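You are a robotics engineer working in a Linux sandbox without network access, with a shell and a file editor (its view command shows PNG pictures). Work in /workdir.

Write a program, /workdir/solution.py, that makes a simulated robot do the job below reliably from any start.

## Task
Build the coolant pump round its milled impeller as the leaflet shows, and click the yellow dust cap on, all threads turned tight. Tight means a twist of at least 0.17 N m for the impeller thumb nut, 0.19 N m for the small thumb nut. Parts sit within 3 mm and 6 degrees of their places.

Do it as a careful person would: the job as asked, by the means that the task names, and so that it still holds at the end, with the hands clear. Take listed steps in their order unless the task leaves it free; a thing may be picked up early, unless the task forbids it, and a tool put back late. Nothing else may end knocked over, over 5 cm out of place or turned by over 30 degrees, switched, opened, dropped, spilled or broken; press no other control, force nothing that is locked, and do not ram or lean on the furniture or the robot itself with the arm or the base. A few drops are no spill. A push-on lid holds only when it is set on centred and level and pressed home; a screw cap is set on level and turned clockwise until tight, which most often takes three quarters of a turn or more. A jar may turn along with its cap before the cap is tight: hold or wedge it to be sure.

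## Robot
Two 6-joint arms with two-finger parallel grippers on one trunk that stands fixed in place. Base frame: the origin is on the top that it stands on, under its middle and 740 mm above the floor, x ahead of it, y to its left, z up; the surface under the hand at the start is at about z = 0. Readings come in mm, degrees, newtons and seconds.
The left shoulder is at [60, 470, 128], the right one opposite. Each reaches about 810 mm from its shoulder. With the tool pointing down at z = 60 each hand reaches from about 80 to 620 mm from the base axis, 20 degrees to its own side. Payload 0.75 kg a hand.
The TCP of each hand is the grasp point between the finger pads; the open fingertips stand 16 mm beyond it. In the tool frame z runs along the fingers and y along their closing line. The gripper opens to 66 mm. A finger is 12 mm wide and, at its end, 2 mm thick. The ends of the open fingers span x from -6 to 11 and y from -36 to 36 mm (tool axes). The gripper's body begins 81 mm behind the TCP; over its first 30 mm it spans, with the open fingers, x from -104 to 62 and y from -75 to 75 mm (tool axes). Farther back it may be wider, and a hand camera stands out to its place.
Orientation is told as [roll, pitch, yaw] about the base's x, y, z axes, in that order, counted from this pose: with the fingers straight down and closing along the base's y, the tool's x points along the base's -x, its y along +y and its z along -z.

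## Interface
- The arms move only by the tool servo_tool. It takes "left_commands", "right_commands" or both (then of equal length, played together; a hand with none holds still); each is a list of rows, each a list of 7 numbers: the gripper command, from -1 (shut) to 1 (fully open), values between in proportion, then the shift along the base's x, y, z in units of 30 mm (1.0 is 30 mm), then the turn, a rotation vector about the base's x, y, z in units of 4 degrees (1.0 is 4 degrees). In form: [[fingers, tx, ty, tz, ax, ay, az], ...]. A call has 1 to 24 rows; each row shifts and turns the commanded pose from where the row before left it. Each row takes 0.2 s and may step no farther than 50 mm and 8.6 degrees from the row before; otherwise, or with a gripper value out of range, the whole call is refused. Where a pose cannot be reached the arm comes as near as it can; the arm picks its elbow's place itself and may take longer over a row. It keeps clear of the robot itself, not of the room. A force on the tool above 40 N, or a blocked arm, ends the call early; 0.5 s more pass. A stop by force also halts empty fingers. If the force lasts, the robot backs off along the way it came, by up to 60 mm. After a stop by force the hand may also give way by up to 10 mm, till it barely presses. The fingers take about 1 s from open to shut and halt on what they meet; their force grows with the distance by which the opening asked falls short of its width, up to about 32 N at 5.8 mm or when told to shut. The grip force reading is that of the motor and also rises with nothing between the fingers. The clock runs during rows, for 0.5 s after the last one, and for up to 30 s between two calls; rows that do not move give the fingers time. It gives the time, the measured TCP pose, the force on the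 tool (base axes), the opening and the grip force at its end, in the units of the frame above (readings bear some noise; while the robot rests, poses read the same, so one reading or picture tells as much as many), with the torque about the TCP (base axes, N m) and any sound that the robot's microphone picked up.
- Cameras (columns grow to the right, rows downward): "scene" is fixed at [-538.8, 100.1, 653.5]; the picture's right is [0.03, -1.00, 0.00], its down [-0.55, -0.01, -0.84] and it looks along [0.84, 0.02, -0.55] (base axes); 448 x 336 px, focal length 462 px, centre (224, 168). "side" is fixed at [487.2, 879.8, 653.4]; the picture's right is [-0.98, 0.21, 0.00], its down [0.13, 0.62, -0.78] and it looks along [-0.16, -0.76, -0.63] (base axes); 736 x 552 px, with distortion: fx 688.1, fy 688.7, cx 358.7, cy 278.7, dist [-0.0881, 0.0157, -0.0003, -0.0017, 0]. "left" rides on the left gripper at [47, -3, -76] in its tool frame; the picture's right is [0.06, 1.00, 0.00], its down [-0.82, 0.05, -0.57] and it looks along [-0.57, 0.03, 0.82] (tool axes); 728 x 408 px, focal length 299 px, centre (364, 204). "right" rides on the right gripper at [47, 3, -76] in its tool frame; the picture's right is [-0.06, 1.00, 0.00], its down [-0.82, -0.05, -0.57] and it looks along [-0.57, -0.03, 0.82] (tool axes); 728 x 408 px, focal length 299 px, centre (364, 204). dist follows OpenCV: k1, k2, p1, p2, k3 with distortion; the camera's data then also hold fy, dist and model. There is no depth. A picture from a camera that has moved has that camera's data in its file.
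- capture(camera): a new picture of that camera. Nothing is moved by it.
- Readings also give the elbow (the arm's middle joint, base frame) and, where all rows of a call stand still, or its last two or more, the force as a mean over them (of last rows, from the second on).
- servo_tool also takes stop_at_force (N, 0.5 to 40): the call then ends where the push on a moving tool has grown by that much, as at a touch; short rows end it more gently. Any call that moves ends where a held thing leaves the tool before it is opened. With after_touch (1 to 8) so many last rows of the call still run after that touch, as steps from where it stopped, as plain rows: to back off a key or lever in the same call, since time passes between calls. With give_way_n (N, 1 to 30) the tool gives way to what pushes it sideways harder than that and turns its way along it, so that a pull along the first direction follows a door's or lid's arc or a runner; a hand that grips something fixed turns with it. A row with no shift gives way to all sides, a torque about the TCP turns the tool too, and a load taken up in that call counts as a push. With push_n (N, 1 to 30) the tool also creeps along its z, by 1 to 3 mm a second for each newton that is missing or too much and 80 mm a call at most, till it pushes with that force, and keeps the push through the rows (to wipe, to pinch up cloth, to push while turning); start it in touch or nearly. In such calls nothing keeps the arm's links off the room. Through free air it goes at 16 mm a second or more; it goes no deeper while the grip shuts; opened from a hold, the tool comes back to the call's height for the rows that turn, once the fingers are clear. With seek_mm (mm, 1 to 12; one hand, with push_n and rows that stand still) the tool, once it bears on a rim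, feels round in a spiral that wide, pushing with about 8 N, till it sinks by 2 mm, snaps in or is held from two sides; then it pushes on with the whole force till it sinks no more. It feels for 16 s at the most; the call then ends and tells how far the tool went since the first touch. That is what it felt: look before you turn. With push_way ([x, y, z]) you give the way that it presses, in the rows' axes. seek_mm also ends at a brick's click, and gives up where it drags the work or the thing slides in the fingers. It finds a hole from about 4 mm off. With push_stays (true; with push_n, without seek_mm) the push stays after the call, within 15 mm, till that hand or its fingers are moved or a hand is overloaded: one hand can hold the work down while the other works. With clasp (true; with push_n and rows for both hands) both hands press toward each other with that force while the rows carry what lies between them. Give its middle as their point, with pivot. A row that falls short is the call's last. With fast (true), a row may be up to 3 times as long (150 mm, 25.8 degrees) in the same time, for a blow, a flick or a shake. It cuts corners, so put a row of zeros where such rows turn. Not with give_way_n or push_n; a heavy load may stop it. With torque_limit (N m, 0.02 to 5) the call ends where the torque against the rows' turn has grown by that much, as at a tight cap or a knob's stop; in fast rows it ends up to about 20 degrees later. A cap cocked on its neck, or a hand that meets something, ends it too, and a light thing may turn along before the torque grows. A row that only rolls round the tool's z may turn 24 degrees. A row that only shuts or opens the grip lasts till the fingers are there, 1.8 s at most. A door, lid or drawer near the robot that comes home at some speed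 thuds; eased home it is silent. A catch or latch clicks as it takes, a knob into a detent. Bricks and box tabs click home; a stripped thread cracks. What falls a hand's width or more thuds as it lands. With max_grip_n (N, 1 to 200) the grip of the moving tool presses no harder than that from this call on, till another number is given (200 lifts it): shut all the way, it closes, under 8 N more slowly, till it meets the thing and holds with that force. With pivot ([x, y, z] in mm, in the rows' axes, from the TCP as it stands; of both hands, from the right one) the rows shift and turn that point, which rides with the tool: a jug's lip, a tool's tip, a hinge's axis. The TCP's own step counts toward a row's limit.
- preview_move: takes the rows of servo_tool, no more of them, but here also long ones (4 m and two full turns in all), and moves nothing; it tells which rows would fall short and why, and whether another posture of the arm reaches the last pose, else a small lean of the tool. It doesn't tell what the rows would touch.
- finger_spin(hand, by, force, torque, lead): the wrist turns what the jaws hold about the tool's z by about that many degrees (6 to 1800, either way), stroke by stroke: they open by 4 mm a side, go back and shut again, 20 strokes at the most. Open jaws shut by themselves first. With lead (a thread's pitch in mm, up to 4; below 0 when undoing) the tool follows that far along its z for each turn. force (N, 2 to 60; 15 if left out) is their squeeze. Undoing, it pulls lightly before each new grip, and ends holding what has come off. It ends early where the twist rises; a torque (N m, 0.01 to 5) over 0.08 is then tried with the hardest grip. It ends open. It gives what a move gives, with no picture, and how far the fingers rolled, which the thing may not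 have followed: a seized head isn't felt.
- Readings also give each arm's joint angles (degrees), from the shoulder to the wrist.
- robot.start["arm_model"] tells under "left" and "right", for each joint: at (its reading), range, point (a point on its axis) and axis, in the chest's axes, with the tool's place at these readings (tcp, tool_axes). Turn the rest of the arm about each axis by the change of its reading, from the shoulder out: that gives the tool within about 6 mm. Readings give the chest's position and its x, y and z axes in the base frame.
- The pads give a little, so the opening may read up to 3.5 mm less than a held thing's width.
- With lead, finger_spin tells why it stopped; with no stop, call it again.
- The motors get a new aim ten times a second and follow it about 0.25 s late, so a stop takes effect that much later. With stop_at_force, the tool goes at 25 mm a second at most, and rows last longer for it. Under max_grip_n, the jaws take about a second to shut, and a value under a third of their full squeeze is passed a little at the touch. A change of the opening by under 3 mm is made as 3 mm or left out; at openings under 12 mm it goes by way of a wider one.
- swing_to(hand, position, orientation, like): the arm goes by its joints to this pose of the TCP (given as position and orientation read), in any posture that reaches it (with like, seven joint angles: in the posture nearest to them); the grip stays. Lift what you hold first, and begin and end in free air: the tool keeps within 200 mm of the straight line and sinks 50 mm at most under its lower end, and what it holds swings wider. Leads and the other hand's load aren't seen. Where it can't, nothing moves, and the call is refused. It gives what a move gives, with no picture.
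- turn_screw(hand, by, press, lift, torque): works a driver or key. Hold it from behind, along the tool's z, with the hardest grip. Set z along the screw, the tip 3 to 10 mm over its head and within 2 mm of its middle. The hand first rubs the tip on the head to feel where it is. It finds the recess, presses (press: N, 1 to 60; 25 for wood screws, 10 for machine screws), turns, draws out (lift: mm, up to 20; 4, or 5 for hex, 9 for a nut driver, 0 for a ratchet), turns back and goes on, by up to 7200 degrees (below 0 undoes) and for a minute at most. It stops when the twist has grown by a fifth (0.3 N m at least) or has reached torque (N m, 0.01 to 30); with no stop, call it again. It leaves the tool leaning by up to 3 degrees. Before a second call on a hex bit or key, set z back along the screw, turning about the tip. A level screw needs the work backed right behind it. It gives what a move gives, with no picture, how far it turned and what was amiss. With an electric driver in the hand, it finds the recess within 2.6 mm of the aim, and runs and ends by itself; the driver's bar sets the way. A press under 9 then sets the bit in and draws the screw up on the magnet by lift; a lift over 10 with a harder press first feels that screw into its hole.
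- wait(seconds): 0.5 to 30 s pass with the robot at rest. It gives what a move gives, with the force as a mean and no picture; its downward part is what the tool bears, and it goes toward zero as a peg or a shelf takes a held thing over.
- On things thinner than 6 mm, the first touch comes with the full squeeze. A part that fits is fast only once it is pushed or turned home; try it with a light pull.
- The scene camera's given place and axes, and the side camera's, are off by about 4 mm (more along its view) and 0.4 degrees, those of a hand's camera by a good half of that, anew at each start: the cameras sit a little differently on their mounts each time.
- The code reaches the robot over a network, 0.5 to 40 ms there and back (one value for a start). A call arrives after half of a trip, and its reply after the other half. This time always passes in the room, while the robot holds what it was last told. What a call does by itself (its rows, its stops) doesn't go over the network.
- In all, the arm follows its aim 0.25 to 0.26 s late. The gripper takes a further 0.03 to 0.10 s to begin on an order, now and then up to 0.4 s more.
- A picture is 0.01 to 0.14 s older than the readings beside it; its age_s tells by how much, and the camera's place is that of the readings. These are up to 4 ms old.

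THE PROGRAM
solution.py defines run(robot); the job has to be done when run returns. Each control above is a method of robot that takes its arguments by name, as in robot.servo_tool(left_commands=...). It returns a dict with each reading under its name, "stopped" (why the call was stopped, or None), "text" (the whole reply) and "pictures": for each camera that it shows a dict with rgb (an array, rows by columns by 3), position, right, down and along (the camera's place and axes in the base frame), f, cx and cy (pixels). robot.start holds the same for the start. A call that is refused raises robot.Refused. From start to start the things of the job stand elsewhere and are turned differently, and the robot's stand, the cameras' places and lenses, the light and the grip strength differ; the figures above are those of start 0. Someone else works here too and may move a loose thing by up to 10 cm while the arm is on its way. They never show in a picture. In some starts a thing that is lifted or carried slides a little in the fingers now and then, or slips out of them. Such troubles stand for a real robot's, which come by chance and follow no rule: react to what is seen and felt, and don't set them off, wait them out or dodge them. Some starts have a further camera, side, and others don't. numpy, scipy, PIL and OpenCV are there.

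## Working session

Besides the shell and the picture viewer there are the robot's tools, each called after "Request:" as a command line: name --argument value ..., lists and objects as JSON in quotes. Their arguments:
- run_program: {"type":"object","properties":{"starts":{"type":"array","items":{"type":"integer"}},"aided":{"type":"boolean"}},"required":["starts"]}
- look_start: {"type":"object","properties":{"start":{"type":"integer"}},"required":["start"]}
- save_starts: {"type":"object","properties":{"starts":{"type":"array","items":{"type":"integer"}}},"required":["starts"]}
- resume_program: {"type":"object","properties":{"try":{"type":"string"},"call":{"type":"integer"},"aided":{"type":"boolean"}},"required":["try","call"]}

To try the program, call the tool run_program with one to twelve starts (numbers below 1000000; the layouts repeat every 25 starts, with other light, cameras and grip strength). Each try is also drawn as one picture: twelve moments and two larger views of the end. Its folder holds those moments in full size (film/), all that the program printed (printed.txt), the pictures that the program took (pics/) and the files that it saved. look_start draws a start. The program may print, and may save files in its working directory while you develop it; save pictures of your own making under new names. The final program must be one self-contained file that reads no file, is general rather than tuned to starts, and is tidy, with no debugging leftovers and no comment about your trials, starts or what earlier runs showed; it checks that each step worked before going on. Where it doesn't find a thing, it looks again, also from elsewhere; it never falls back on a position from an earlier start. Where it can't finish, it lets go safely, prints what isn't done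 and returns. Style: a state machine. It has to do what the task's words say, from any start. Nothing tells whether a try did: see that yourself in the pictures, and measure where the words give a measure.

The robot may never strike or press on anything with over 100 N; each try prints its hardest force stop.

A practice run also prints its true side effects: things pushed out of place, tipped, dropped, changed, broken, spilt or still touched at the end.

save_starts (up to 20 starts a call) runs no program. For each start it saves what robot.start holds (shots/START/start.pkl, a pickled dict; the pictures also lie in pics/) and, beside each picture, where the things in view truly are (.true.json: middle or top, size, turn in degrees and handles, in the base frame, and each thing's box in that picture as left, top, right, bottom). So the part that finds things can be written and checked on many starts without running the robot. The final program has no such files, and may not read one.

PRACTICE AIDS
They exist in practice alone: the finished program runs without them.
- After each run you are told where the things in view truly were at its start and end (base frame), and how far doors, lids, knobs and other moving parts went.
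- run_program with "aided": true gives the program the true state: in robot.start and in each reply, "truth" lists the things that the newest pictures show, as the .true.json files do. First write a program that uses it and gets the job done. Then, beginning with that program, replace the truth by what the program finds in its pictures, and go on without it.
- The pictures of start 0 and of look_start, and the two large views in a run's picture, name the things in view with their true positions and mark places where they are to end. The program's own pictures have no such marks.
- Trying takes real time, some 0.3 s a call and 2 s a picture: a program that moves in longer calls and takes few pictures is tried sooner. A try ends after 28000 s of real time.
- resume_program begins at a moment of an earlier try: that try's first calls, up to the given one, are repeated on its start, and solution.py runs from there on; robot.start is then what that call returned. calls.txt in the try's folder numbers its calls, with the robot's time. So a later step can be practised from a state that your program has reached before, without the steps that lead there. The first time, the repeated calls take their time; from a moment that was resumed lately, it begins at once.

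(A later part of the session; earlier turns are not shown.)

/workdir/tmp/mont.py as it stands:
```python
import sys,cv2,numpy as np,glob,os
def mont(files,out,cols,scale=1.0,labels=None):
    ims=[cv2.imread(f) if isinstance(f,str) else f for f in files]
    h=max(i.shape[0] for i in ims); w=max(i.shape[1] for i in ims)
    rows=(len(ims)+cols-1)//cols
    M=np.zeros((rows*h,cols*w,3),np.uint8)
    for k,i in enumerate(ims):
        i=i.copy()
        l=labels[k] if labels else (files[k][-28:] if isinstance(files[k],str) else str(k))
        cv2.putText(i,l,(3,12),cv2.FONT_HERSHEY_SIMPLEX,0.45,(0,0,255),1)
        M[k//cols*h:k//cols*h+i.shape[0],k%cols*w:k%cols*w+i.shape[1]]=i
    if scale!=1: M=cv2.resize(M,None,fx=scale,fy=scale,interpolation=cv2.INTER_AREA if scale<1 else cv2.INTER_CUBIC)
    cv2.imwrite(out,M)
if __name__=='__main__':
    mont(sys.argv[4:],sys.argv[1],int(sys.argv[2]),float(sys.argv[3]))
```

View /workdir/tmp/a.png

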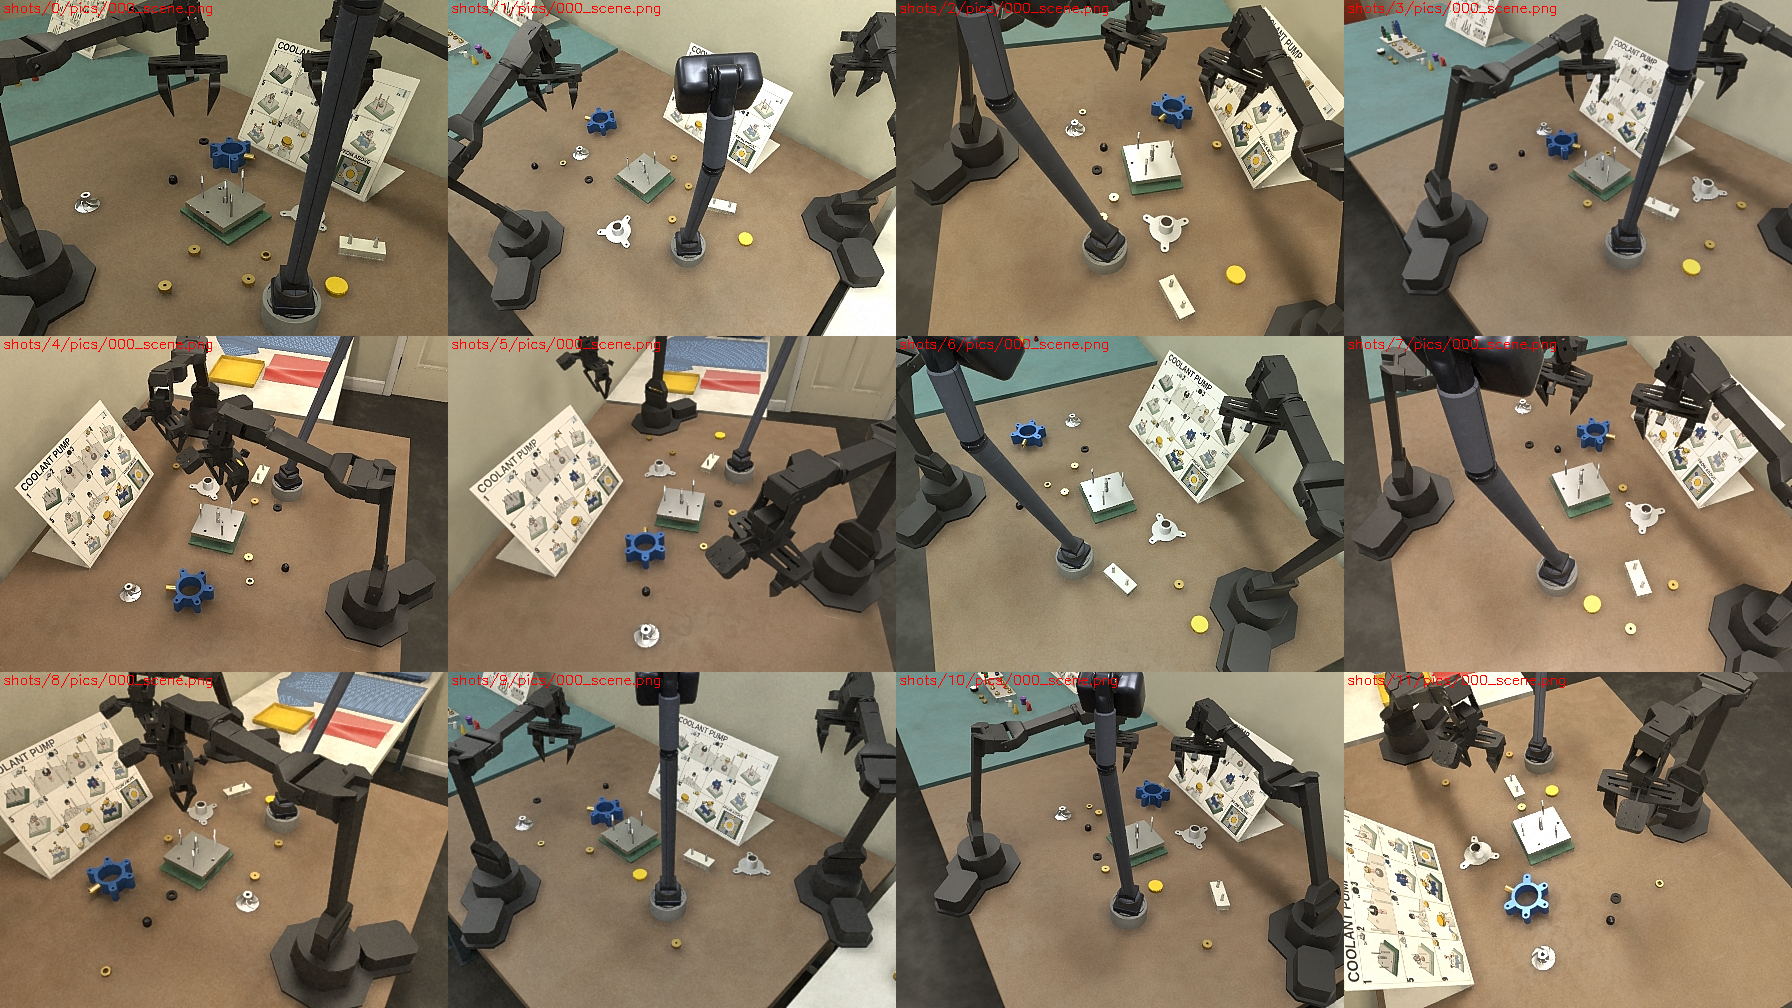

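View /workdir/tmp/b.png

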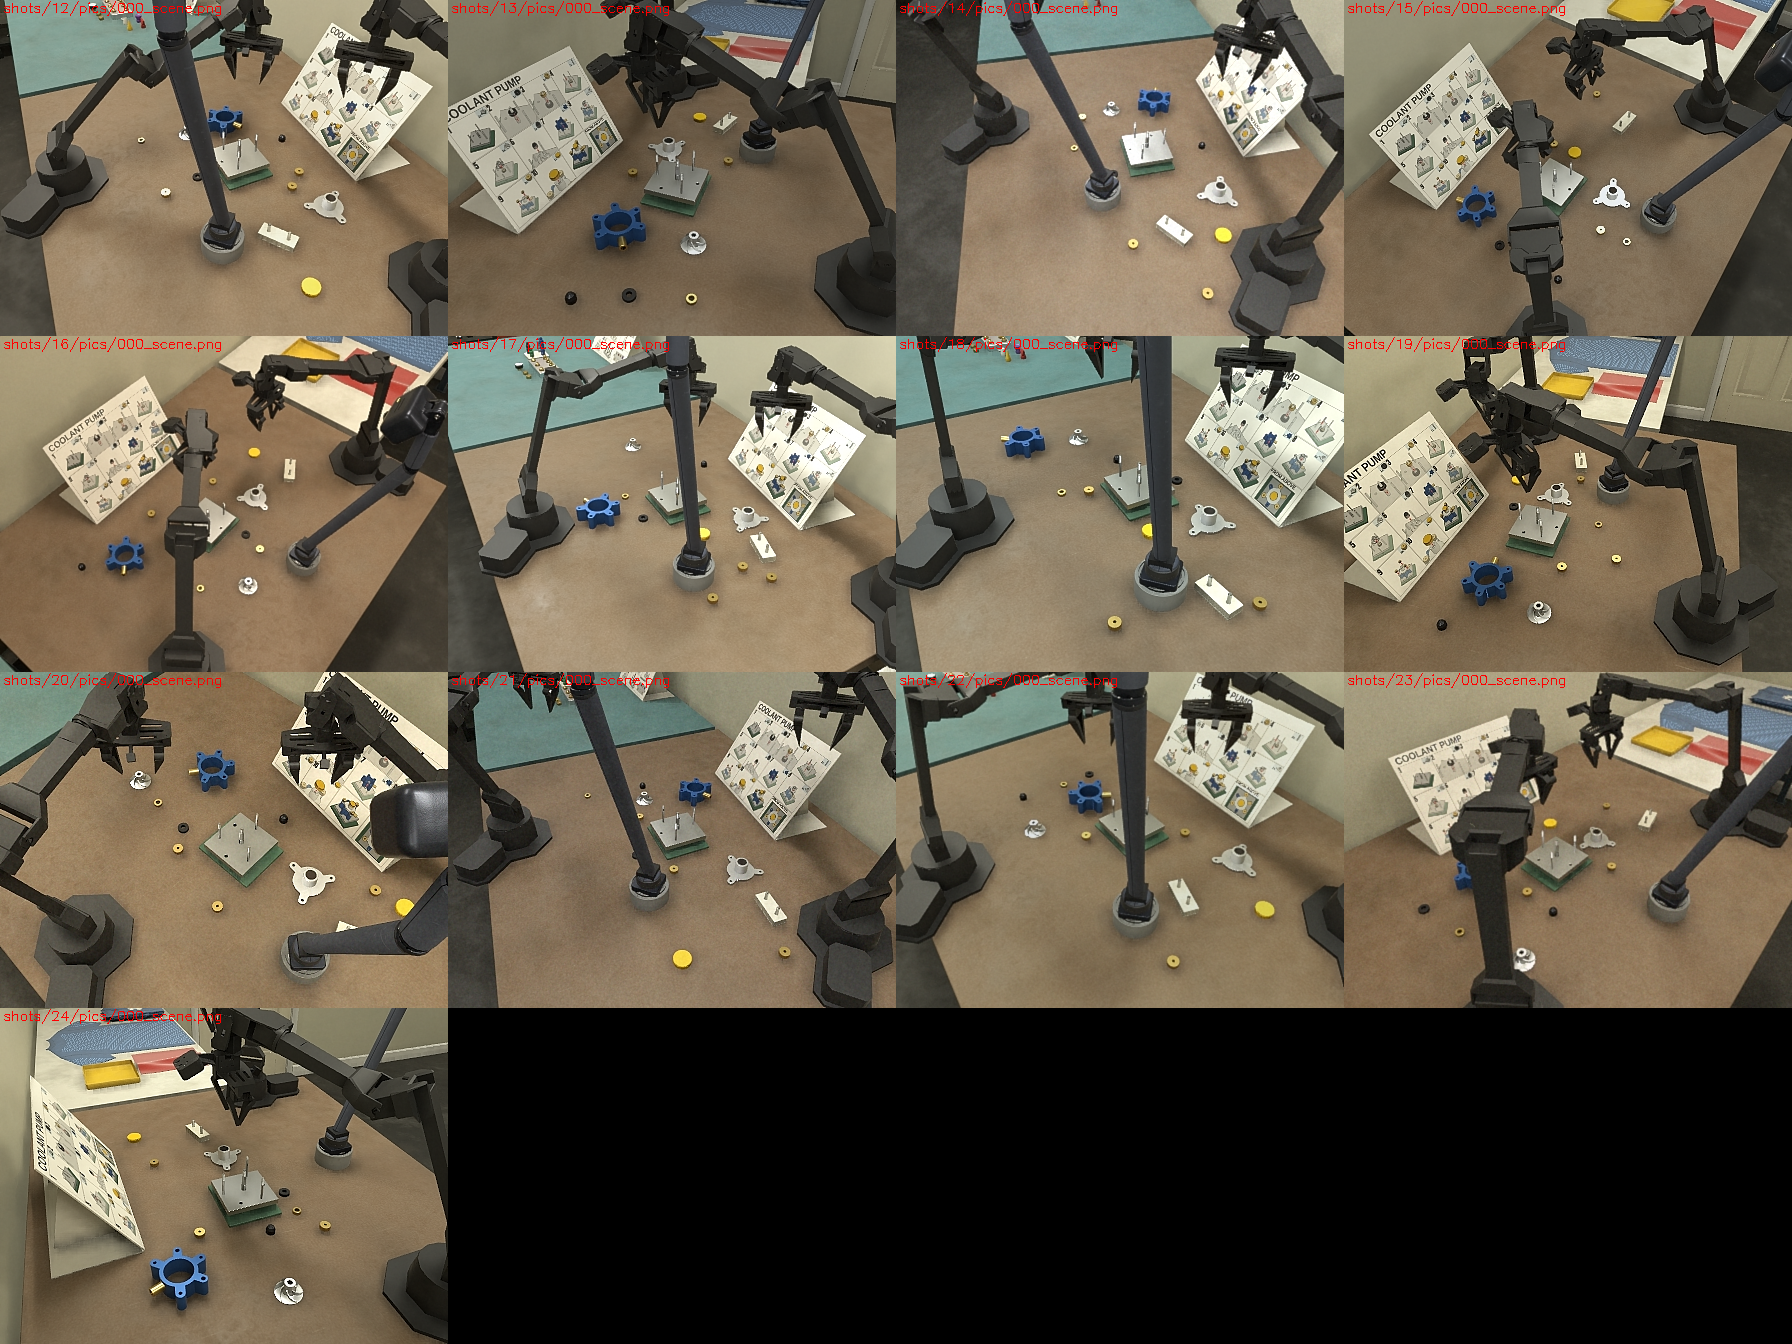

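```bash
cd /workdir; python3 tmp/mont.py tmp/a.png 3 0.85 $(for i in 1 2 3 4 5 6 15 16 24; do echo shots/$i/pics/000_side.png; done)
python3 tmp/mont.py tmp/b.png 3 0.85 $(for i in 1 2 3 4 5 6 ; do echo shots/$i/pics/000_left.png shots/$i/pics/000_right.png; done)
python3 - <<'E'
import pickle
for i in range(25):
    s=pickle.load(open(f'shots/{i}/start.pkl','rb'))
    print(i,s['left_position'],s['left_orientation'],s['right_position'],s['right_orientation'],s['chest position'],s['arm_model']['left']['point'][1],s['arm_model']['right']['point'][1],[ (c,p['rgb'].shape[:2],round(p['f'])) for c,p in s['pictures'].items()])
E
```

```text
0 [301.1, 187.4, 255.5] [0.5, 0.3, 0.0] [338.7, -104.3, 253.9] [-0.5, 0.4, 0.1] [0.2, -0.1, 128.1] [60.0, 470.0, 0.0] [60.0, -470.0, 0.0] [('scene', (336, 448), 462), ('right', (408, 728), 299), ('left', (408, 728), 299), ('side', (552, 736), 688)]
1 [263.6, 325.5, 349.4] [0.3, 0.2, 0.0] [300.7, -470.1, 326.9] [-0.1, 0.3, 0.0] [-0.1, -0.0, 127.9] [60.0, 470.0, 0.0] [60.0, -470.0, 0.0] [('scene', (336, 448), 354), ('right', (408, 728), 299), ('left', (408, 728), 299), ('side', (552, 736), 622)]
2 [321.6, 148.9, 254.3] [0.5, 0.4, -0.1] [344.0, -85.7, 252.9] [-0.7, 0.5, 0.1] [-0.0, 0.0, 127.7] [60.0, 470.0, 0.0] [60.0, -470.0, 0.0] [('scene', (336, 448), 412), ('right', (408, 728), 299), ('left', (408, 728), 299), ('side', (552, 736), 688)]
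3 [339.0, 104.4, 253.4] [0.6, 0.4, 0.0] [291.4, -202.2, 297.2] [-0.5, 0.3, 0.1] [0.1, -0.0, 128.2] [60.0, 470.0, 0.0] [60.0, -470.0, 0.0] [('scene', (336, 448), 368), ('right', (408, 728), 299), ('left', (408, 728), 299), ('side', (552, 736), 665)]
4 [311.3, 169.7, 290.9] [0.6, 0.4, 0.0] [341.4, -95.7, 253.0] [-0.5, 0.4, 0.1] [0.1, -0.0, 128.0] [60.0, 470.0, 0.0] [60.0, -470.0, 0.0] [('scene', (336, 448), 462), ('right', (408, 728), 299), ('left', (408, 728), 299), ('side', (552, 736), 539)]
5 [396.5, 469.6, 251.2] [0.1, 0.5, 0.0] [335.8, -362.5, 255.8] [-0.3, 0.5, 0.1] [-0.0, -0.0, 127.9] [60.0, 470.0, 0.0] [60.0, -470.0, 0.0] [('scene', (336, 448), 342), ('right', (408, 728), 299), ('left', (408, 728), 299), ('side', (552, 736), 608)]
6 [397.0, 469.3, 283.4] [0.1, 0.7, 0.1] [318.0, -322.6, 287.1] [-0.3, 0.3, 0.1] [0.1, -0.0, 128.0] [60.0, 470.0, 0.0] [60.0, -470.0, 0.0] [('scene', (336, 448), 358), ('right', (408, 728), 299), ('left', (408, 728), 299), ('side', (552, 736), 492)]
7 [326.0, 138.3, 253.8] [0.5, 0.4, 0.1] [257.8, -133.1, 300.9] [-0.6, 0.3, 0.1] [-0.2, 0.1, 128.2] [60.0, 470.0, 0.0] [60.0, -470.0, 0.0] [('scene', (336, 448), 369), ('right', (408, 728), 299), ('left', (408, 728), 299), ('side', (552, 736), 657)]
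8 [311.6, 169.3, 254.9] [0.5, 0.3, 0.0] [346.0, -77.3, 253.4] [-0.6, 0.4, 0.2] [-0.0, 0.1, 128.1] [60.0, 470.0, 0.0] [60.0, -470.0, 0.0] [('scene', (336, 448), 378), ('right', (408, 728), 299), ('left', (408, 728), 299), ('side', (552, 736), 576)]
9 [363.3, 327.8, 254.8] [0.4, 0.5, 0.0] [300.8, -470.0, 326.2] [-0.1, 0.4, 0.2] [-0.1, -0.1, 128.0] [60.0, 470.0, 0.0] [60.0, -470.0, 0.0] [('scene', (336, 448), 462), ('right', (408, 728), 299), ('left', (408, 728), 299), ('side', (552, 736), 688)]
10 [323.8, 144.6, 254.7] [0.5, 0.4, -0.1] [341.3, -96.0, 254.1] [-0.5, 0.3, 0.0] [-0.0, 0.0, 128.0] [60.0, 470.0, 0.0] [60.0, -470.0, 0.0] [('scene', (336, 448), 462), ('right', (408, 728), 299), ('left', (408, 728), 299), ('side', (552, 736), 688)]
11 [349.0, 366.2, 290.2] [0.3, 0.6, 0.0] [290.0, -15.8, 254.3] [-0.3, 0.2, 0.2] [0.0, -0.1, 128.0] [60.0, 470.0, 0.0] [60.0, -470.0, 0.0] [('scene', (336, 448), 355), ('right', (408, 728), 299), ('left', (408, 728), 299), ('side', (552, 736), 581)]
12 [350.7, 52.2, 252.4] [0.6, 0.5, -0.1] [278.0, -220.3, 298.5] [-0.3, 0.3, 0.1] [-0.1, 0.1, 127.9] [60.0, 470.0, 0.0] [60.0, -470.0, 0.0] [('scene', (336, 448), 382), ('right', (408, 728), 299), ('left', (408, 728), 299), ('side', (552, 736), 688)]
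13 [348.4, 66.6, 253.0] [0.6, 0.4, -0.1] [256.9, -134.8, 299.2] [-0.6, 0.3, 0.1] [0.1, 0.0, 127.9] [60.0, 470.0, 0.0] [60.0, -470.0, 0.0] [('scene', (336, 448), 396), ('right', (408, 728), 299), ('left', (408, 728), 299), ('side', (552, 736), 602)]
14 [300.2, 470.6, 313.5] [0.1, 0.4, -0.1] [282.7, -213.8, 317.9] [-0.2, 0.2, 0.1] [0.0, -0.2, 128.1] [60.0, 470.0, 0.0] [60.0, -470.0, 0.0] [('scene', (336, 448), 363), ('right', (408, 728), 299), ('left', (408, 728), 299), ('side', (552, 736), 557)]
15 [306.6, 177.3, 255.0] [0.5, 0.4, 0.0] [336.4, -112.5, 254.2] [-0.6, 0.3, 0.1] [-0.0, -0.0, 128.1] [60.0, 470.0, 0.0] [60.0, -470.0, 0.0] [('scene', (336, 448), 462), ('right', (408, 728), 299), ('left', (408, 728), 299), ('side', (552, 736), 571)]
16 [346.8, 74.0, 253.2] [0.6, 0.4, -0.1] [301.7, -185.5, 277.1] [-0.4, 0.3, 0.0] [-0.1, -0.1, 128.1] [60.0, 470.0, 0.0] [60.0, -470.0, 0.0] [('scene', (336, 448), 462), ('right', (408, 728), 299), ('left', (408, 728), 299), ('side', (552, 736), 593)]
17 [336.8, 111.6, 253.4] [0.7, 0.5, -0.1] [326.3, -136.3, 254.4] [-0.4, 0.4, 0.1] [-0.1, 0.1, 128.2] [60.0, 470.0, 0.0] [60.0, -470.0, 0.0] [('scene', (336, 448), 462), ('right', (408, 728), 299), ('left', (408, 728), 299), ('side', (552, 736), 688)]
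18 [303.3, 183.8, 296.8] [0.4, 0.3, 0.0] [341.5, -94.7, 253.9] [-0.6, 0.4, 0.1] [-0.0, 0.1, 128.0] [60.0, 470.0, 0.0] [60.0, -470.0, 0.0] [('scene', (336, 448), 424), ('right', (408, 728), 299), ('left', (408, 728), 299), ('side', (552, 736), 613)]
19 [338.2, 106.8, 253.7] [0.6, 0.5, -0.1] [320.2, -153.0, 254.5] [-0.5, 0.3, 0.0] [0.1, 0.2, 128.0] [60.0, 470.0, 0.0] [60.0, -470.0, 0.0] [('scene', (336, 448), 381), ('right', (408, 728), 299), ('left', (408, 728), 299), ('side', (552, 736), 688)]
20 [328.8, 335.4, 255.1] [0.3, 0.5, 0.0] [289.8, -15.9, 252.7] [-0.6, 0.3, 0.1] [0.1, 0.1, 127.9] [60.0, 470.0, 0.0] [60.0, -470.0, 0.0] [('scene', (336, 448), 448), ('right', (408, 728), 299), ('left', (408, 728), 299), ('side', (552, 736), 688)]
21 [300.3, 469.9, 326.5] [0.1, 0.4, -0.3] [290.0, -302.0, 355.0] [-0.4, 0.4, 0.0] [0.2, 0.2, 127.9] [60.0, 470.0, 0.0] [60.0, -470.0, 0.0] [('scene', (336, 448), 366), ('right', (408, 728), 299), ('left', (408, 728), 299), ('side', (552, 736), 537)]
22 [324.2, 143.7, 254.4] [0.6, 0.4, 0.0] [330.3, -128.5, 253.9] [-0.7, 0.4, 0.1] [-0.1, 0.1, 128.0] [60.0, 470.0, 0.0] [60.0, -470.0, 0.0] [('scene', (336, 448), 386), ('right', (408, 728), 299), ('left', (408, 728), 299), ('side', (552, 736), 523)]
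23 [313.3, 165.2, 254.3] [0.5, 0.5, 0.0] [330.9, -127.2, 254.3] [-0.5, 0.4, 0.1] [-0.2, -0.0, 127.9] [60.0, 470.0, 0.0] [60.0, -470.0, 0.0] [('scene', (336, 448), 367), ('right', (408, 728), 299), ('left', (408, 728), 299), ('side', (552, 736), 555)]
24 [346.0, 77.2, 252.7] [0.7, 0.5, -0.1] [269.2, -230.2, 330.7] [-0.4, 0.3, 0.0] [-0.2, 0.1, 127.9] [60.0, 470.0, 0.0] [60.0, -470.0, 0.0] [('scene', (336, 448), 388), ('right', (408, 728), 299), ('left', (408, 728), 299), ('side', (552, 736), 688)]
```

View /workdir/tmp/a.png

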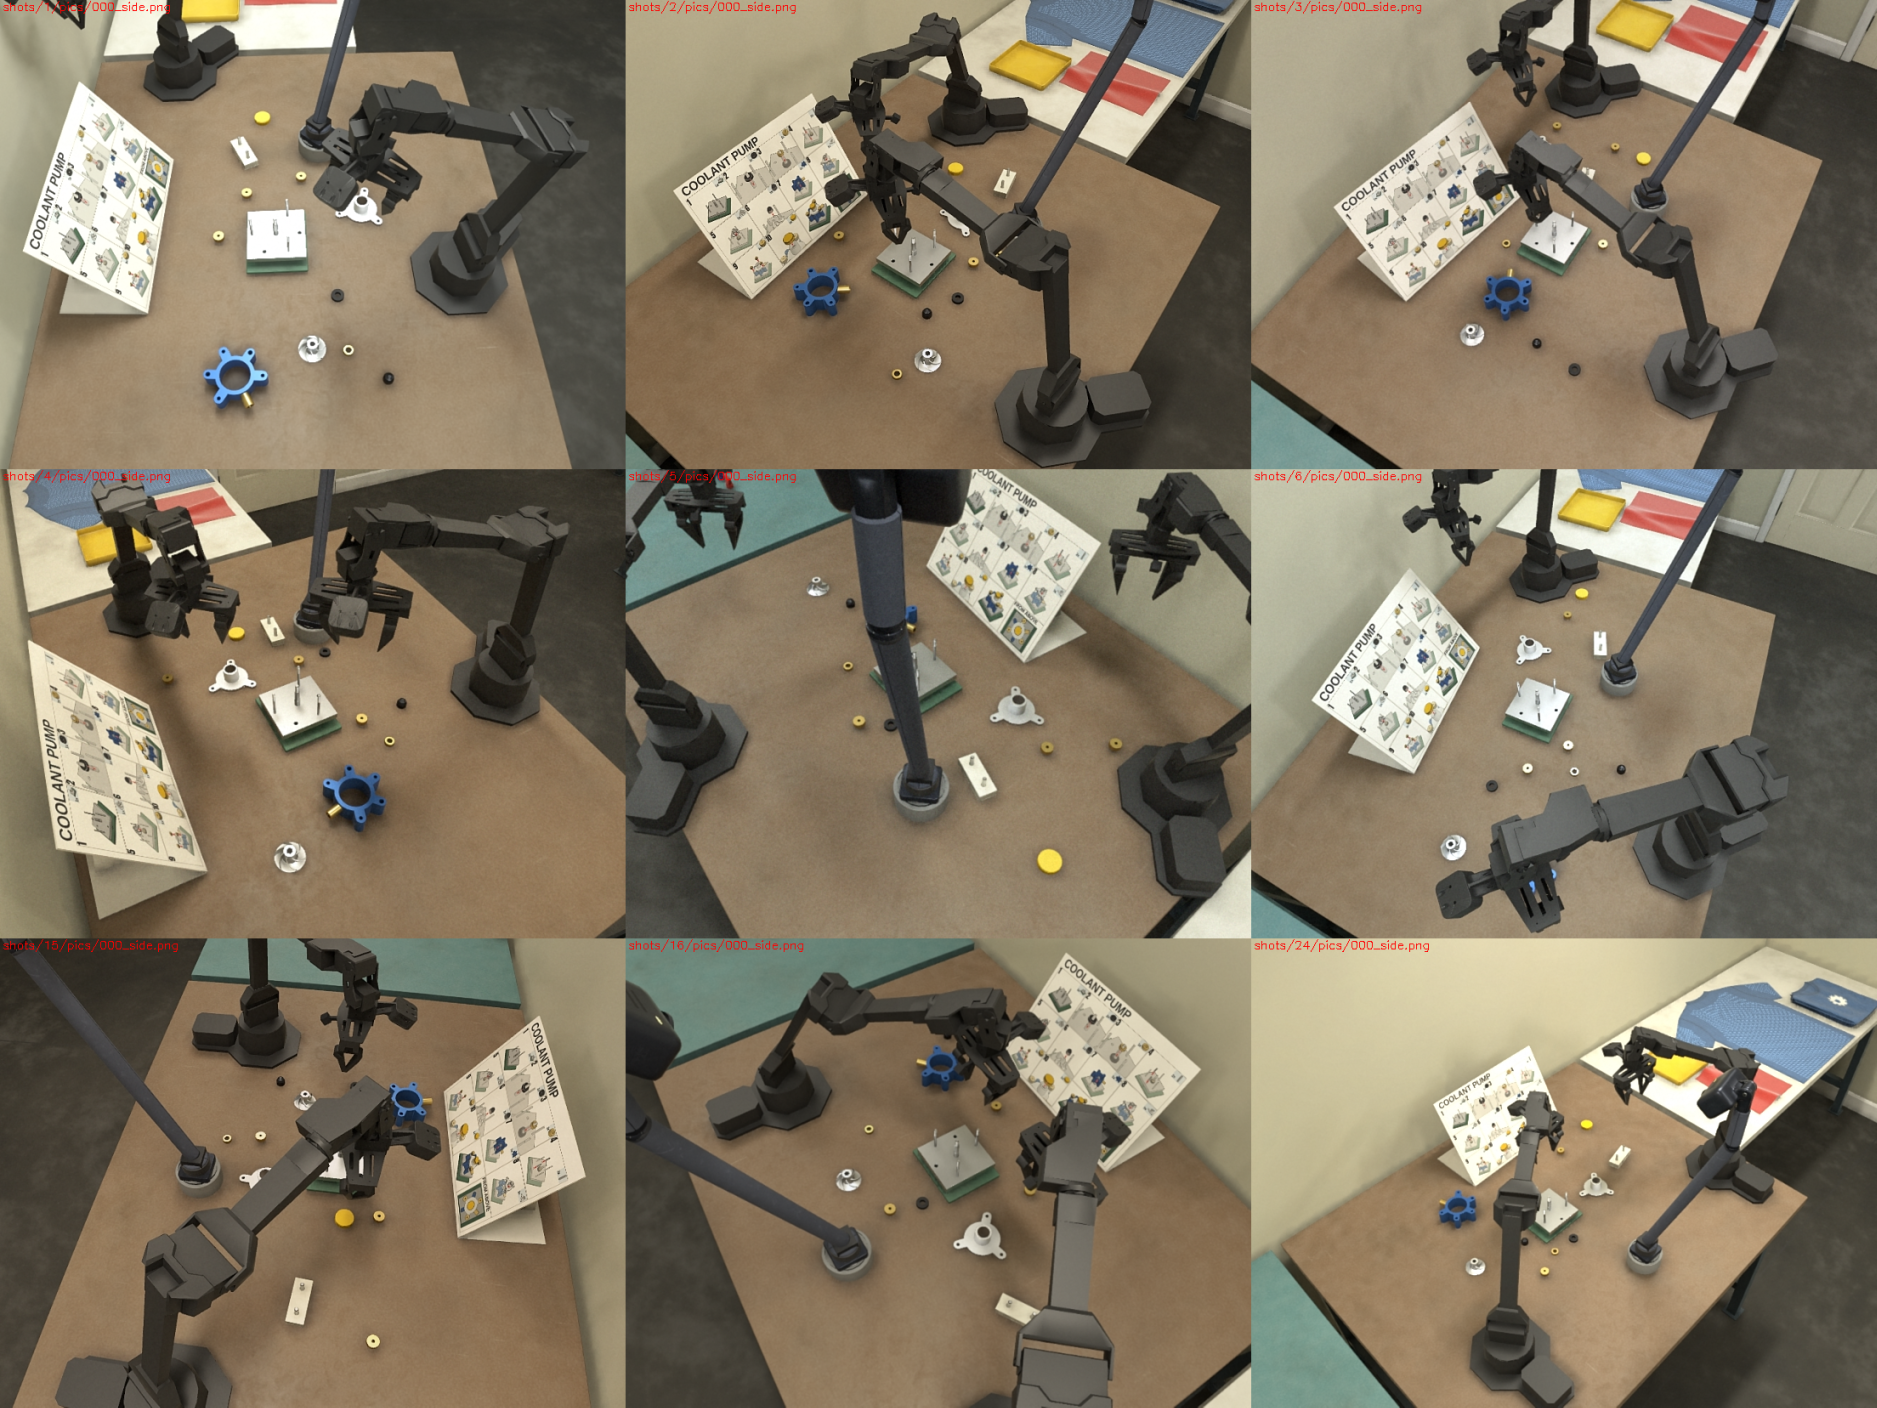

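View /workdir/tmp/b.png

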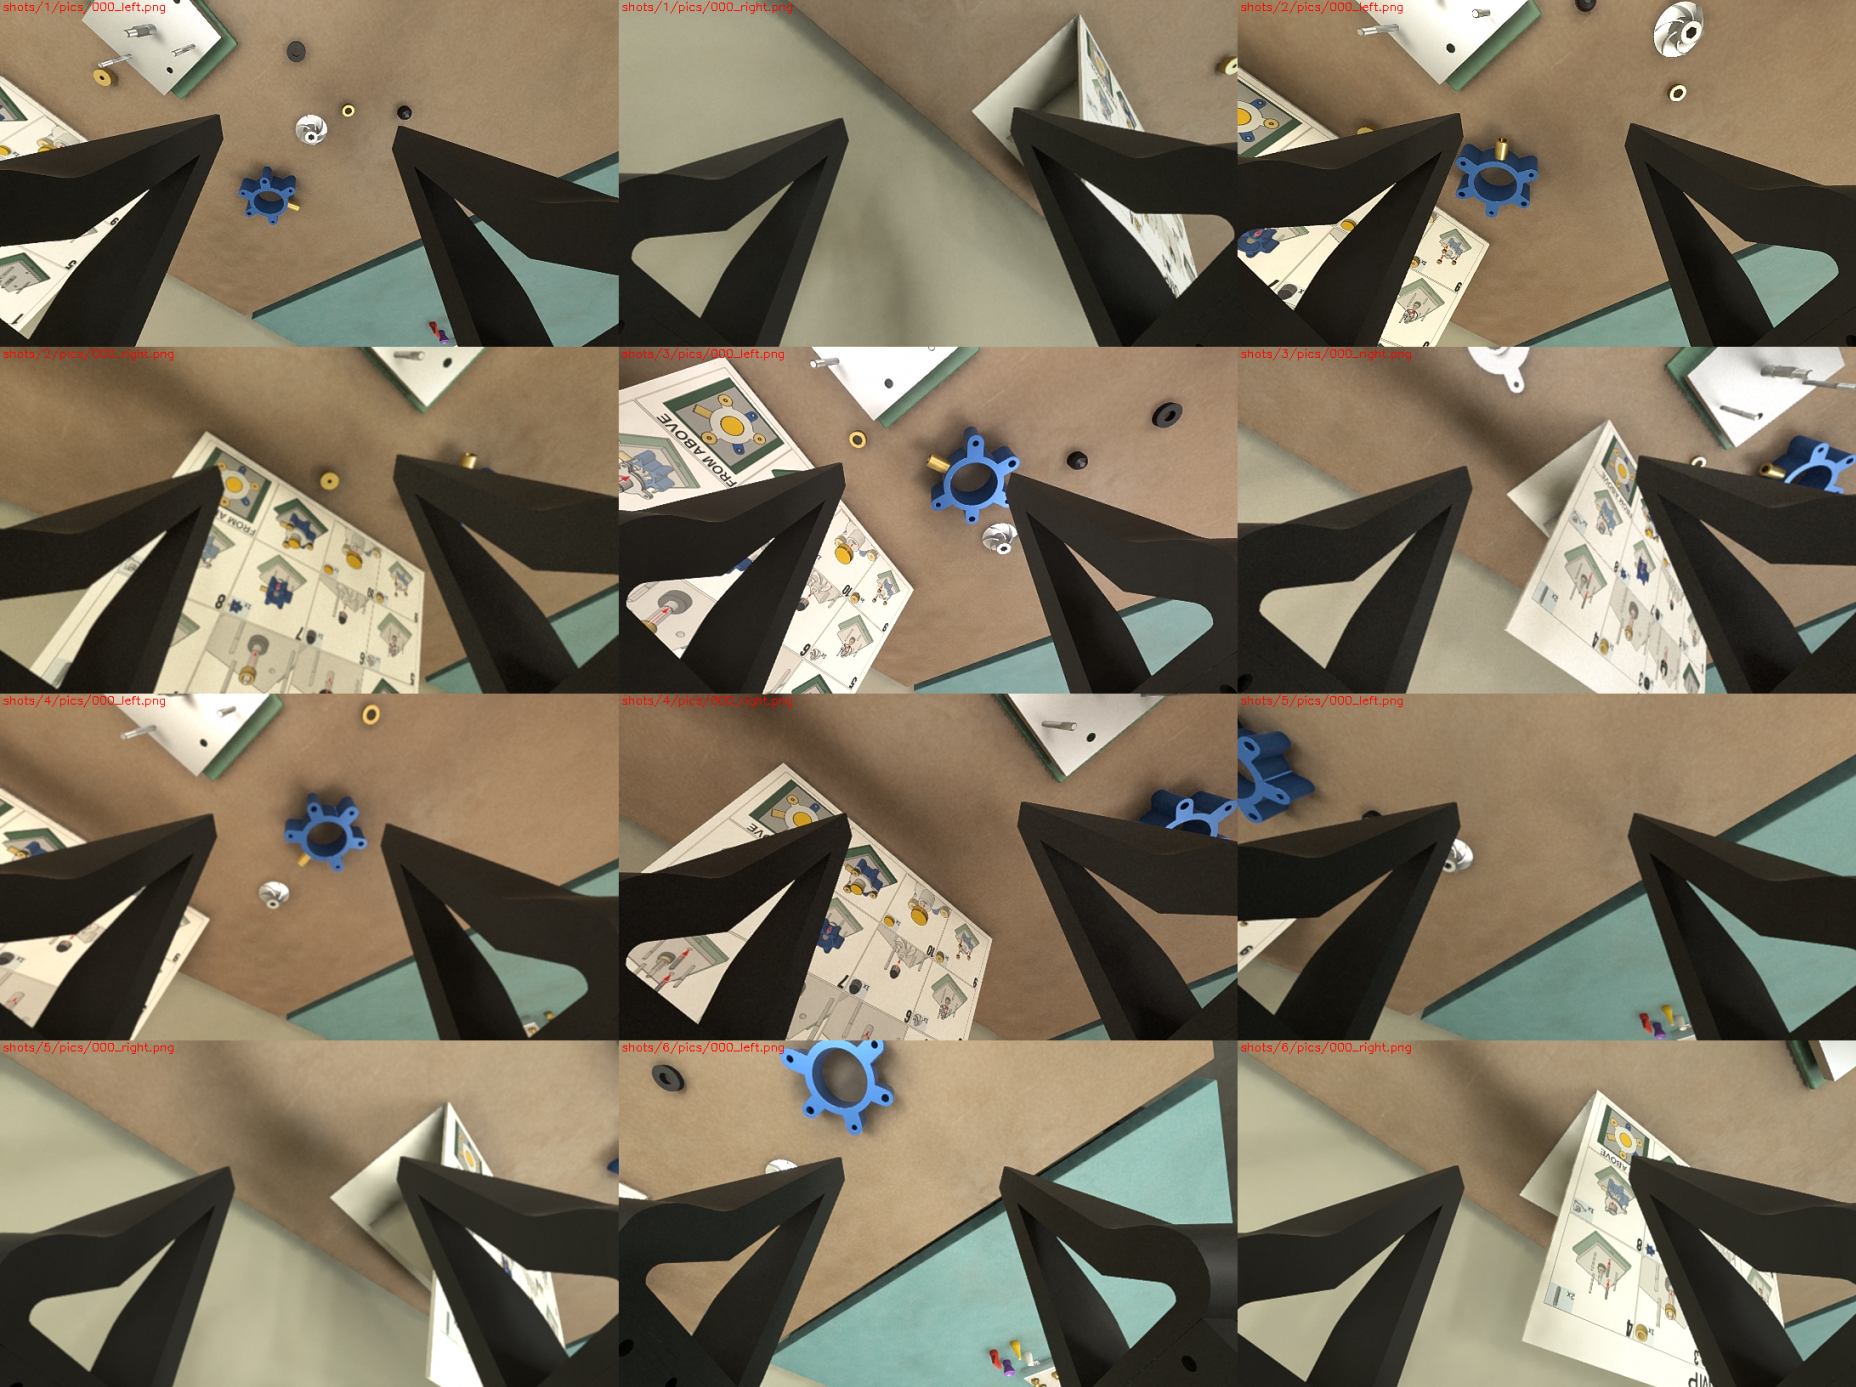

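```bash
cd /workdir; mkdir -p dev; cat > dev/base.py <<'E'
import numpy as np, cv2, pickle, os, time
from scipy.spatial.transform import Rotation as Rot
R0=np.diag([-1.,1,-1])
def ori2R(o): return Rot.from_euler('xyz',o,degrees=True).as_matrix()@R0
def R2ori(R): return Rot.from_matrix(R@R0).as_euler('xyz',degrees=True)
class Bot:
    def __init__(s,robot):
        s.r=robot; s.last=robot.start; s.g={'left':1.,'right':1.}; s.log=[]
        s.cmd={h:(np.array(s.last[h+'_position']),ori2R(s.last[h+'_orientation'])) for h in s.g}
    def pose(s,h): return np.array(s.last[h+'_position']),ori2R(s.last[h+'_orientation'])
    def note(s,tag,r):
        if 'left_position' in r: s.last=r
        s.log.append((tag,{k:v for k,v in r.items()}))
        return r
    def show(s,h,tag=''):
        r=s.last
        print(tag,h,'t',r['time'],r[h+'_position'],r[h+'_orientation'],'F',r[h+'_ft_force'],'T',r[h+'_wrist_torque'],'w',r[h+'_width'],r[h+'_grasp_force'],r.get('stopped'))
    def servo(s,h,rows,**k):
        return s.note('servo',s.r.servo_tool(**{h+'_commands':[list(map(float,x)) for x in rows]},**k))
    def move(s,h,p,R=None,step=30,g=None,**k):
        p0,Ra=s.pose(h)
        if R is None: R=Ra
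        if g is not None: s.g[h]=g
        d=np.array(p)-p0; w=Rot.from_matrix(R@Ra.T).as_rotvec(degrees=True)
        n=int(max(1,np.ceil(np.linalg.norm(d)/step),np.ceil(np.linalg.norm(w)/8)))
        rows=[[s.g[h],*(d/n/30),*(w/n/4)]]*n
        while rows:
            r=s.servo(h,rows[:24],**k); rows=rows[24:]
            if r['stopped']: break
        return r
    def cap(s,c):
        r=s.r.capture(camera=c); s.log.append(('cap',dict(r,last=s.last if 0 else {k:v for k,v in s.last.items() if k not in('pictures',)}))); return r
    def dump(s,n='log.pkl'):
        pickle.dump(s.log,open(n,'wb'))
E
cat dev/base.py > solution.py; cat >> solution.py <<'E'
def run(robot):
    b=Bot(robot)
    print(os.getcwd(), [a for a in dir(robot)])
    r=b.move('right',[250,-400,280]); print(r['text']); print(r.keys(), r['pictures'].keys())
    n=np.array([-.707,.707,0]); u=np.array([-.707,-.707,0]); c=np.array([548,-122,0.])
    R=ori2R([0,-35,-45])
    try:
      for (d,z) in ((60,250),(110,190),(160,130)):
        for a in (-150,-50,50,150):
            p=c+n*d+u*a+[0,0,z]
            r=b.move('left',p,R); b.show('left',str(p.round()))
            r=b.cap('left')
      print(r['text'],r.keys())
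    finally:
        b.dump()
E
```

```text
(no output)
```

Request:
run_program --starts '[0]' --aided true

```text
start 0: the program ran to its end; ended at 20 s after 25 calls; force stops 0; side effects: none; picture: runs/003_start0/film.png
truly, at the start (base frame, mm): shaft seal middle [609.0, 191.0, 5.0], turned 0.0 degrees; bronze spacer middle [145.0, 35.0, 5.0], turned -26.0 degrees; milled impeller middle [306.0, 442.0, 16.0], turned -29.0 degrees; dowel pin middle [172.0, -135.0, 24.0], turned -101.0 degrees; dowel pin middle [162.0, -184.0, 24.0], turned -101.0 degrees; pump casing middle [511.0, 108.0, 20.0], turned -141.0 degrees; inlet cover middle [289.0, -71.0, 19.0], turned -121.0 degrees; impeller thumb nut middle [406.0, 254.0, 11.0], turned -31.0 degrees; dust cap middle [64.0, -91.0, 7.0], turned 64.0 degrees; small thumb nut middle [72.0, 71.0, 8.0], turned 156.0 degrees; small thumb nut middle [150.0, 179.0, 8.0], turned -86.0 degrees; small thumb nut middle [51.0, 225.0, 8.0], turned 68.0 degrees; pump pedestal middle [276.0, 120.0, 51.0], turned -135.0 degrees; leaflet middle [548.0, -122.0, 133.0], turned -135.0 degrees; dowel holder middle [167.0, -160.0, 10.0], turned -101.0 degrees
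truly, at the end (base frame, mm): shaft seal middle [609.0, 191.0, 5.0], turned 0.0 degrees; bronze spacer middle [145.0, 35.0, 5.0], turned -26.0 degrees; milled impeller middle [306.0, 442.0, 16.0], turned -29.0 degrees; dowel pin middle [172.0, -135.0, 24.0], turned -101.0 degrees; dowel pin middle [162.0, -184.0, 24.0], turned -101.0 degrees; pump casing middle [511.0, 108.0, 20.0], turned -141.0 degrees; inlet cover middle [289.0, -71.0, 19.0], turned -121.0 degrees; impeller thumb nut middle [406.0, 254.0, 11.0], turned -31.0 degrees; dust cap middle [64.0, -91.0, 7.0], turned 64.0 degrees; small thumb nut middle [72.0, 71.0, 8.0], turned 156.0 degrees; small thumb nut middle [150.0, 179.0, 8.0], turned -86.0 degrees; small thumb nut middle [51.0, 225.0, 8.0], turned 68.0 degrees; dowel holder middle [167.0, -160.0, 10.0], turned -101.0 degrees; leaflet middle [548.0, -122.0, 133.0], turned -135.0 degrees; pump pedestal middle [276.0, 120.0, 51.0], turned -135.0 degrees
287.7]
right_orientation: [0.1, 0.2, 0.1]
right_ft_force: [8.3, 3.3, 7.3]
right_wrist_torque: [0.04, -0.34, -0.01]
right_width: 66.1
right_grasp_force: 0.2
right_joint angles: [20.0, -27.8, 0.0, 105.0, 0.2, 103.0, 19.9]
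right_elbow: [-22.1, -499.9, 421.0]
right joints allow a turn about the tool's z of: [150.0, -190.0]
chest position: [0.2, -0.1, 128.1]
chest axes: [[1.0, 0.0, 0.0], [0.0, 1.0, 0.0], [0.0, 0.0, 1.0]]
dict_keys(['stopped', 'text', 'time', 'left_position', 'left_orientation', 'left_ft_force', 'left_wrist_torque', 'left_width', 'left_grasp_force', 'left_joint angles', 'left_elbow', 'right_position', 'right_orientation', 'right_ft_force', 'right_wrist_torque', 'right_width', 'right_grasp_force', 'right_joint angles', 'right_elbow', "right joints allow a turn about the tool's z of", 'chest position', 'chest axes', 'truth', 'pictures']) dict_keys([])
[612.  26. 250.] left t 5.3 [522.8, 73.5, 246.9] [-3.5, -24.6, -31.5] F [-5.5, 5.3, -1.1] T [0.28, 0.2, 0.07] w 66.1 0.1 None
[541. -44. 250.] left t 6.1 [525.0, 69.4, 247.0] [-3.7, -25.5, -31.6] F [-4.0, 4.8, 0.0] T [0.18, 0.28, 0.02] w 66.1 0.1 None
[ 470. -115.  250.] left t 6.9 [522.6, 59.1, 236.3] [-3.4, -25.5, -32.6] F [8.0, -5.6, 3.5] T [0.15, 0.28, 0.0] w 66.1 0.1 None
[ 400. -186.  250.] left t 7.7 [511.2, 45.8, 238.6] [-3.1, -26.0, -33.8] F [-6.4, 7.2, -3.1] T [0.17, 0.29, -0.1] w 66.1 0.0 None
[576.  62. 190.] left t 8.9 [576.8, 60.2, 173.2] [-0.7, -33.8, -44.3] F [22.1, -17.2, 6.1] T [0.22, 0.14, -0.01] w 66.1 0.1 None
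[506.  -9. 190.] left t 10.3 [505.7, -9.1, 181.6] [0.2, -34.2, -45.3] F [0.8, -1.5, -6.5] T [-0.23, -0.16, -0.01] w 66.1 0.0 None
[435. -80. 190.] left t 11.7 [434.3, -77.9, 219.8] [0.3, -37.9, -45.3] F [-13.0, 22.9, -8.5] T [-0.21, -0.07, -0.08] w 66.1 0.0 None
[ 364. -150.  190.] left t 12.8 [408.5, -104.3, 206.1] [0.3, -36.9, -45.1] F [2.7, -4.0, 3.2] T [0.18, 0.23, -0.01] w 66.1 0.0 None
[541.  97. 130.] left t 15.3 [537.0, 95.6, 115.7] [-0.7, -33.3, -44.9] F [15.8, -12.5, 1.3] T [0.23, 0.22, -0.06] w 66.1 0.1 None
[470.  26. 130.] left t 16.9 [473.0, 30.1, 126.0] [0.3, -34.5, -45.0] F [12.3, -12.7, 0.1] T [0.18, 0.25, 0.03] w 66.1 0.0 None
[400. -44. 130.] left t 18.2 [398.2, -42.9, 152.2] [0.2, -37.3, -45.0] F [-9.3, 16.2, -4.0] T [-0.25, -0.04, -0.07] w 66.1 0.0 None
[ 329. -115.  130.] left t 19.6 [328.8, -116.3, 128.6] [0.3, -35.2, -45.6] F [-7.0, 21.1, -2.9] T [-0.23, -0.02, -0.07] w 66.1 0.0 None
taken dict_keys(['stopped', 'text', 'taken', 'truth', 'pictures'])
```

```bash
cd /workdir; ls runs/003_start0 runs/003_start0/*; cat runs/003_start0/printed.txt | head -40; cat runs/003_start0/calls.txt
```

```text
runs/003_start0/calls.txt
runs/003_start0/film.png
runs/003_start0/log.pkl
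runs/003_start0/printed.txt
runs/003_start0/solution.py

runs/003_start0:
calls.txt
film
film.png
log.pkl
pics
printed.txt
solution.py

runs/003_start0/film:
00_0s.png
01_0s.png
02_5s.png
03_5s.png
04_5s.png
05_10s.png
06_10s.png
07_17s.png
08_17s.png
09_17s.png
10_20s.png
11_20s.png

runs/003_start0/pics:
000_left.json
000_left.png
000_right.json
000_right.png
000_scene.json
000_scene.png
000_side.json
000_side.png
004_left.json
004_left.png
006_left.json
006_left.png
008_left.json
008_left.png
010_left.json
010_left.png
012_left.json
012_left.png
014_left.json
014_left.png
017_left.json
017_left.png
019_left.json
019_left.png
021_left.json
021_left.png
024_left.json
024_left.png
026_left.json
026_left.png
028_left.json
028_left.png
/workdir/runs/003_start0 ['Refused', '__class__', '__delattr__', '__dict__', '__dir__', '__doc__', '__eq__', '__firstlineno__', '__format__', '__ge__', '__getattr__', '__getattribute__', '__getstate__', '__gt__', '__hash__', '__init__', '__init_subclass__', '__le__', '__lt__', '__module__', '__ne__', '__new__', '__reduce__', '__reduce_ex__', '__repr__', '__setattr__', '__sizeof__', '__static_attributes__', '__str__', '__subclasshook__', '__weakref__', '_answer', '_n', 'start']
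time: 2.8
left_position: [300.9, 187.2, 255.5]
left_orientation: [0.4, 0.4, 0.0]
left_ft_force: [-1.3, -0.1, 1.3]
left_wrist_torque: [0.13, 0.01, 0.04]
left_width: 66.1
left_grasp_force: 0.1
left_joint angles: [49.5, 3.0, 0.0, 81.2, 0.1, 96.4, 49.4]
left_elbow: [108.9, 413.0, 424.9]
right_position: [252.1, -399.4, 287.7]
right_orientation: [0.1, 0.2, 0.1]
right_ft_force: [8.3, 3.3, 7.3]
right_wrist_torque: [0.04, -0.34, -0.01]
right_width: 66.1
right_grasp_force: 0.2
right_joint angles: [20.0, -27.8, 0.0, 105.0, 0.2, 103.0, 19.9]
right_elbow: [-22.1, -499.9, 421.0]
right joints allow a turn about the tool's z of: [150.0, -190.0]
chest position: [0.2, -0.1, 128.1]
chest axes: [[1.0, 0.0, 0.0], [0.0, 1.0, 0.0], [0.0, 0.0, 1.0]]
dict_keys(['stopped', 'text', 'time', 'left_position', 'left_orientation', 'left_ft_force', 'left_wrist_torque', 'left_width', 'left_grasp_force', 'left_joint angles', 'left_elbow', 'right_position', 'right_orientation', 'right_ft_force', 'right_wrist_torque', 'right_width', 'right_grasp_force', 'right_joint angles', 'right_elbow', "right joints allow a turn about the tool's z of", 'chest position', 'chest axes', 'truth', 'pictures']) dict_keys([])
[612.  26. 250.] left t 5.3 [522.8, 73.5, 246.9] [-3.5, -24.6, -31.5] F [-5.5, 5.3, -1.1] T [0.28, 0.2, 0.07] w 66.1 0.1 None
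[541. -44. 250.] left t 6.1 [525.0, 69.4, 247.0] [-3.7, -25.5, -31.6] F [-4.0, 4.8, 0.0] T [0.18, 0.28, 0.02] w 66.1 0.1 None
[ 470. -115.  250.] left t 6.9 [522.6, 59.1, 236.3] [-3.4, -25.5, -32.6] F [8.0, -5.6, 3.5] T [0.15, 0.28, 0.0] w 66.1 0.1 None
[ 400. -186.  250.] left t 7.7 [511.2, 45.8, 238.6] [-3.1, -26.0, -33.8] F [-6.4, 7.2, -3.1] T [0.17, 0.29, -0.1] w 66.1 0.0 None
[576.  62. 190.] left t 8.9 [576.8, 60.2, 173.2] [-0.7, -33.8, -44.3] F [22.1, -17.2, 6.1] T [0.22, 0.14, -0.01] w 66.1 0.1 None
[506.  -9. 190.] left t 10.3 [505.7, -9.1, 181.6] [0.2, -34.2, -45.3] F [0.8, -1.5, -6.5] T [-0.23, -0.16, -0.01] w 66.1 0.0 None
[435. -80. 190.] left t 11.7 [434.3, -77.9, 219.8] [0.3, -37.9, -45.3] F [-13.0, 22.9, -8.5] T [-0.21, -0.07, -0.08] w 66.1 0.0 None
[ 364. -150.  190.] left t 12.8 [408.5, -104.3, 206.1] [0.3, -36.9, -45.1] F [2.7, -4.0, 3.2] T [0.18, 0.23, -0.01] w 66.1 0.0 None
[541.  97. 130.] left t 15.3 [537.0, 95.6, 115.7] [-0.7, -33.3, -44.9] F [15.8, -12.5, 1.3] T [0.23, 0.22, -0.06] w 66.1 0.1 None
[470.  26. 130.] left t 16.9 [473.0, 30.1, 126.0] [0.3, -34.5, -45.0] F [12.3, -12.7, 0.1] T [0.18, 0.25, 0.03] w 66.1 0.0 None
[400. -44. 130.] left t 18.2 [398.2, -42.9, 152.2] [0.2, -37.3, -45.0] F [-9.3, 16.2, -4.0] T [-0.25, -0.04, -0.07] w 66.1 0.0 None
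[ 329. -115.  130.] left t 19.6 [328.8, -116.3, 128.6] [0.3, -35.2, -45.6] F [-7.0, 21.1, -2.9] T [-0.23, -0.02, -0.07] w 66.1 0.0 None
taken dict_keys(['stopped', 'text', 'taken', 'truth', 'pictures'])
1 2.8 s servo_tool
2 5.3 s servo_tool
3 5.3 s capture
4 6.1 s servo_tool
5 6.1 s capture
6 6.9 s servo_tool
7 6.9 s capture
8 7.7 s servo_tool
9 7.7 s capture
10 8.9 s servo_tool
11 8.9 s capture
12 10.3 s servo_tool
13 10.3 s capture
14 11.7 s servo_tool
15 11.7 s capture
16 12.8 s servo_tool
17 12.8 s capture
18 15.3 s servo_tool
19 15.3 s capture
20 16.9 s servo_tool
21 16.9 s capture
22 18.2 s servo_tool
23 18.3 s capture
24 19.6 s servo_tool
25 19.7 s capture
```

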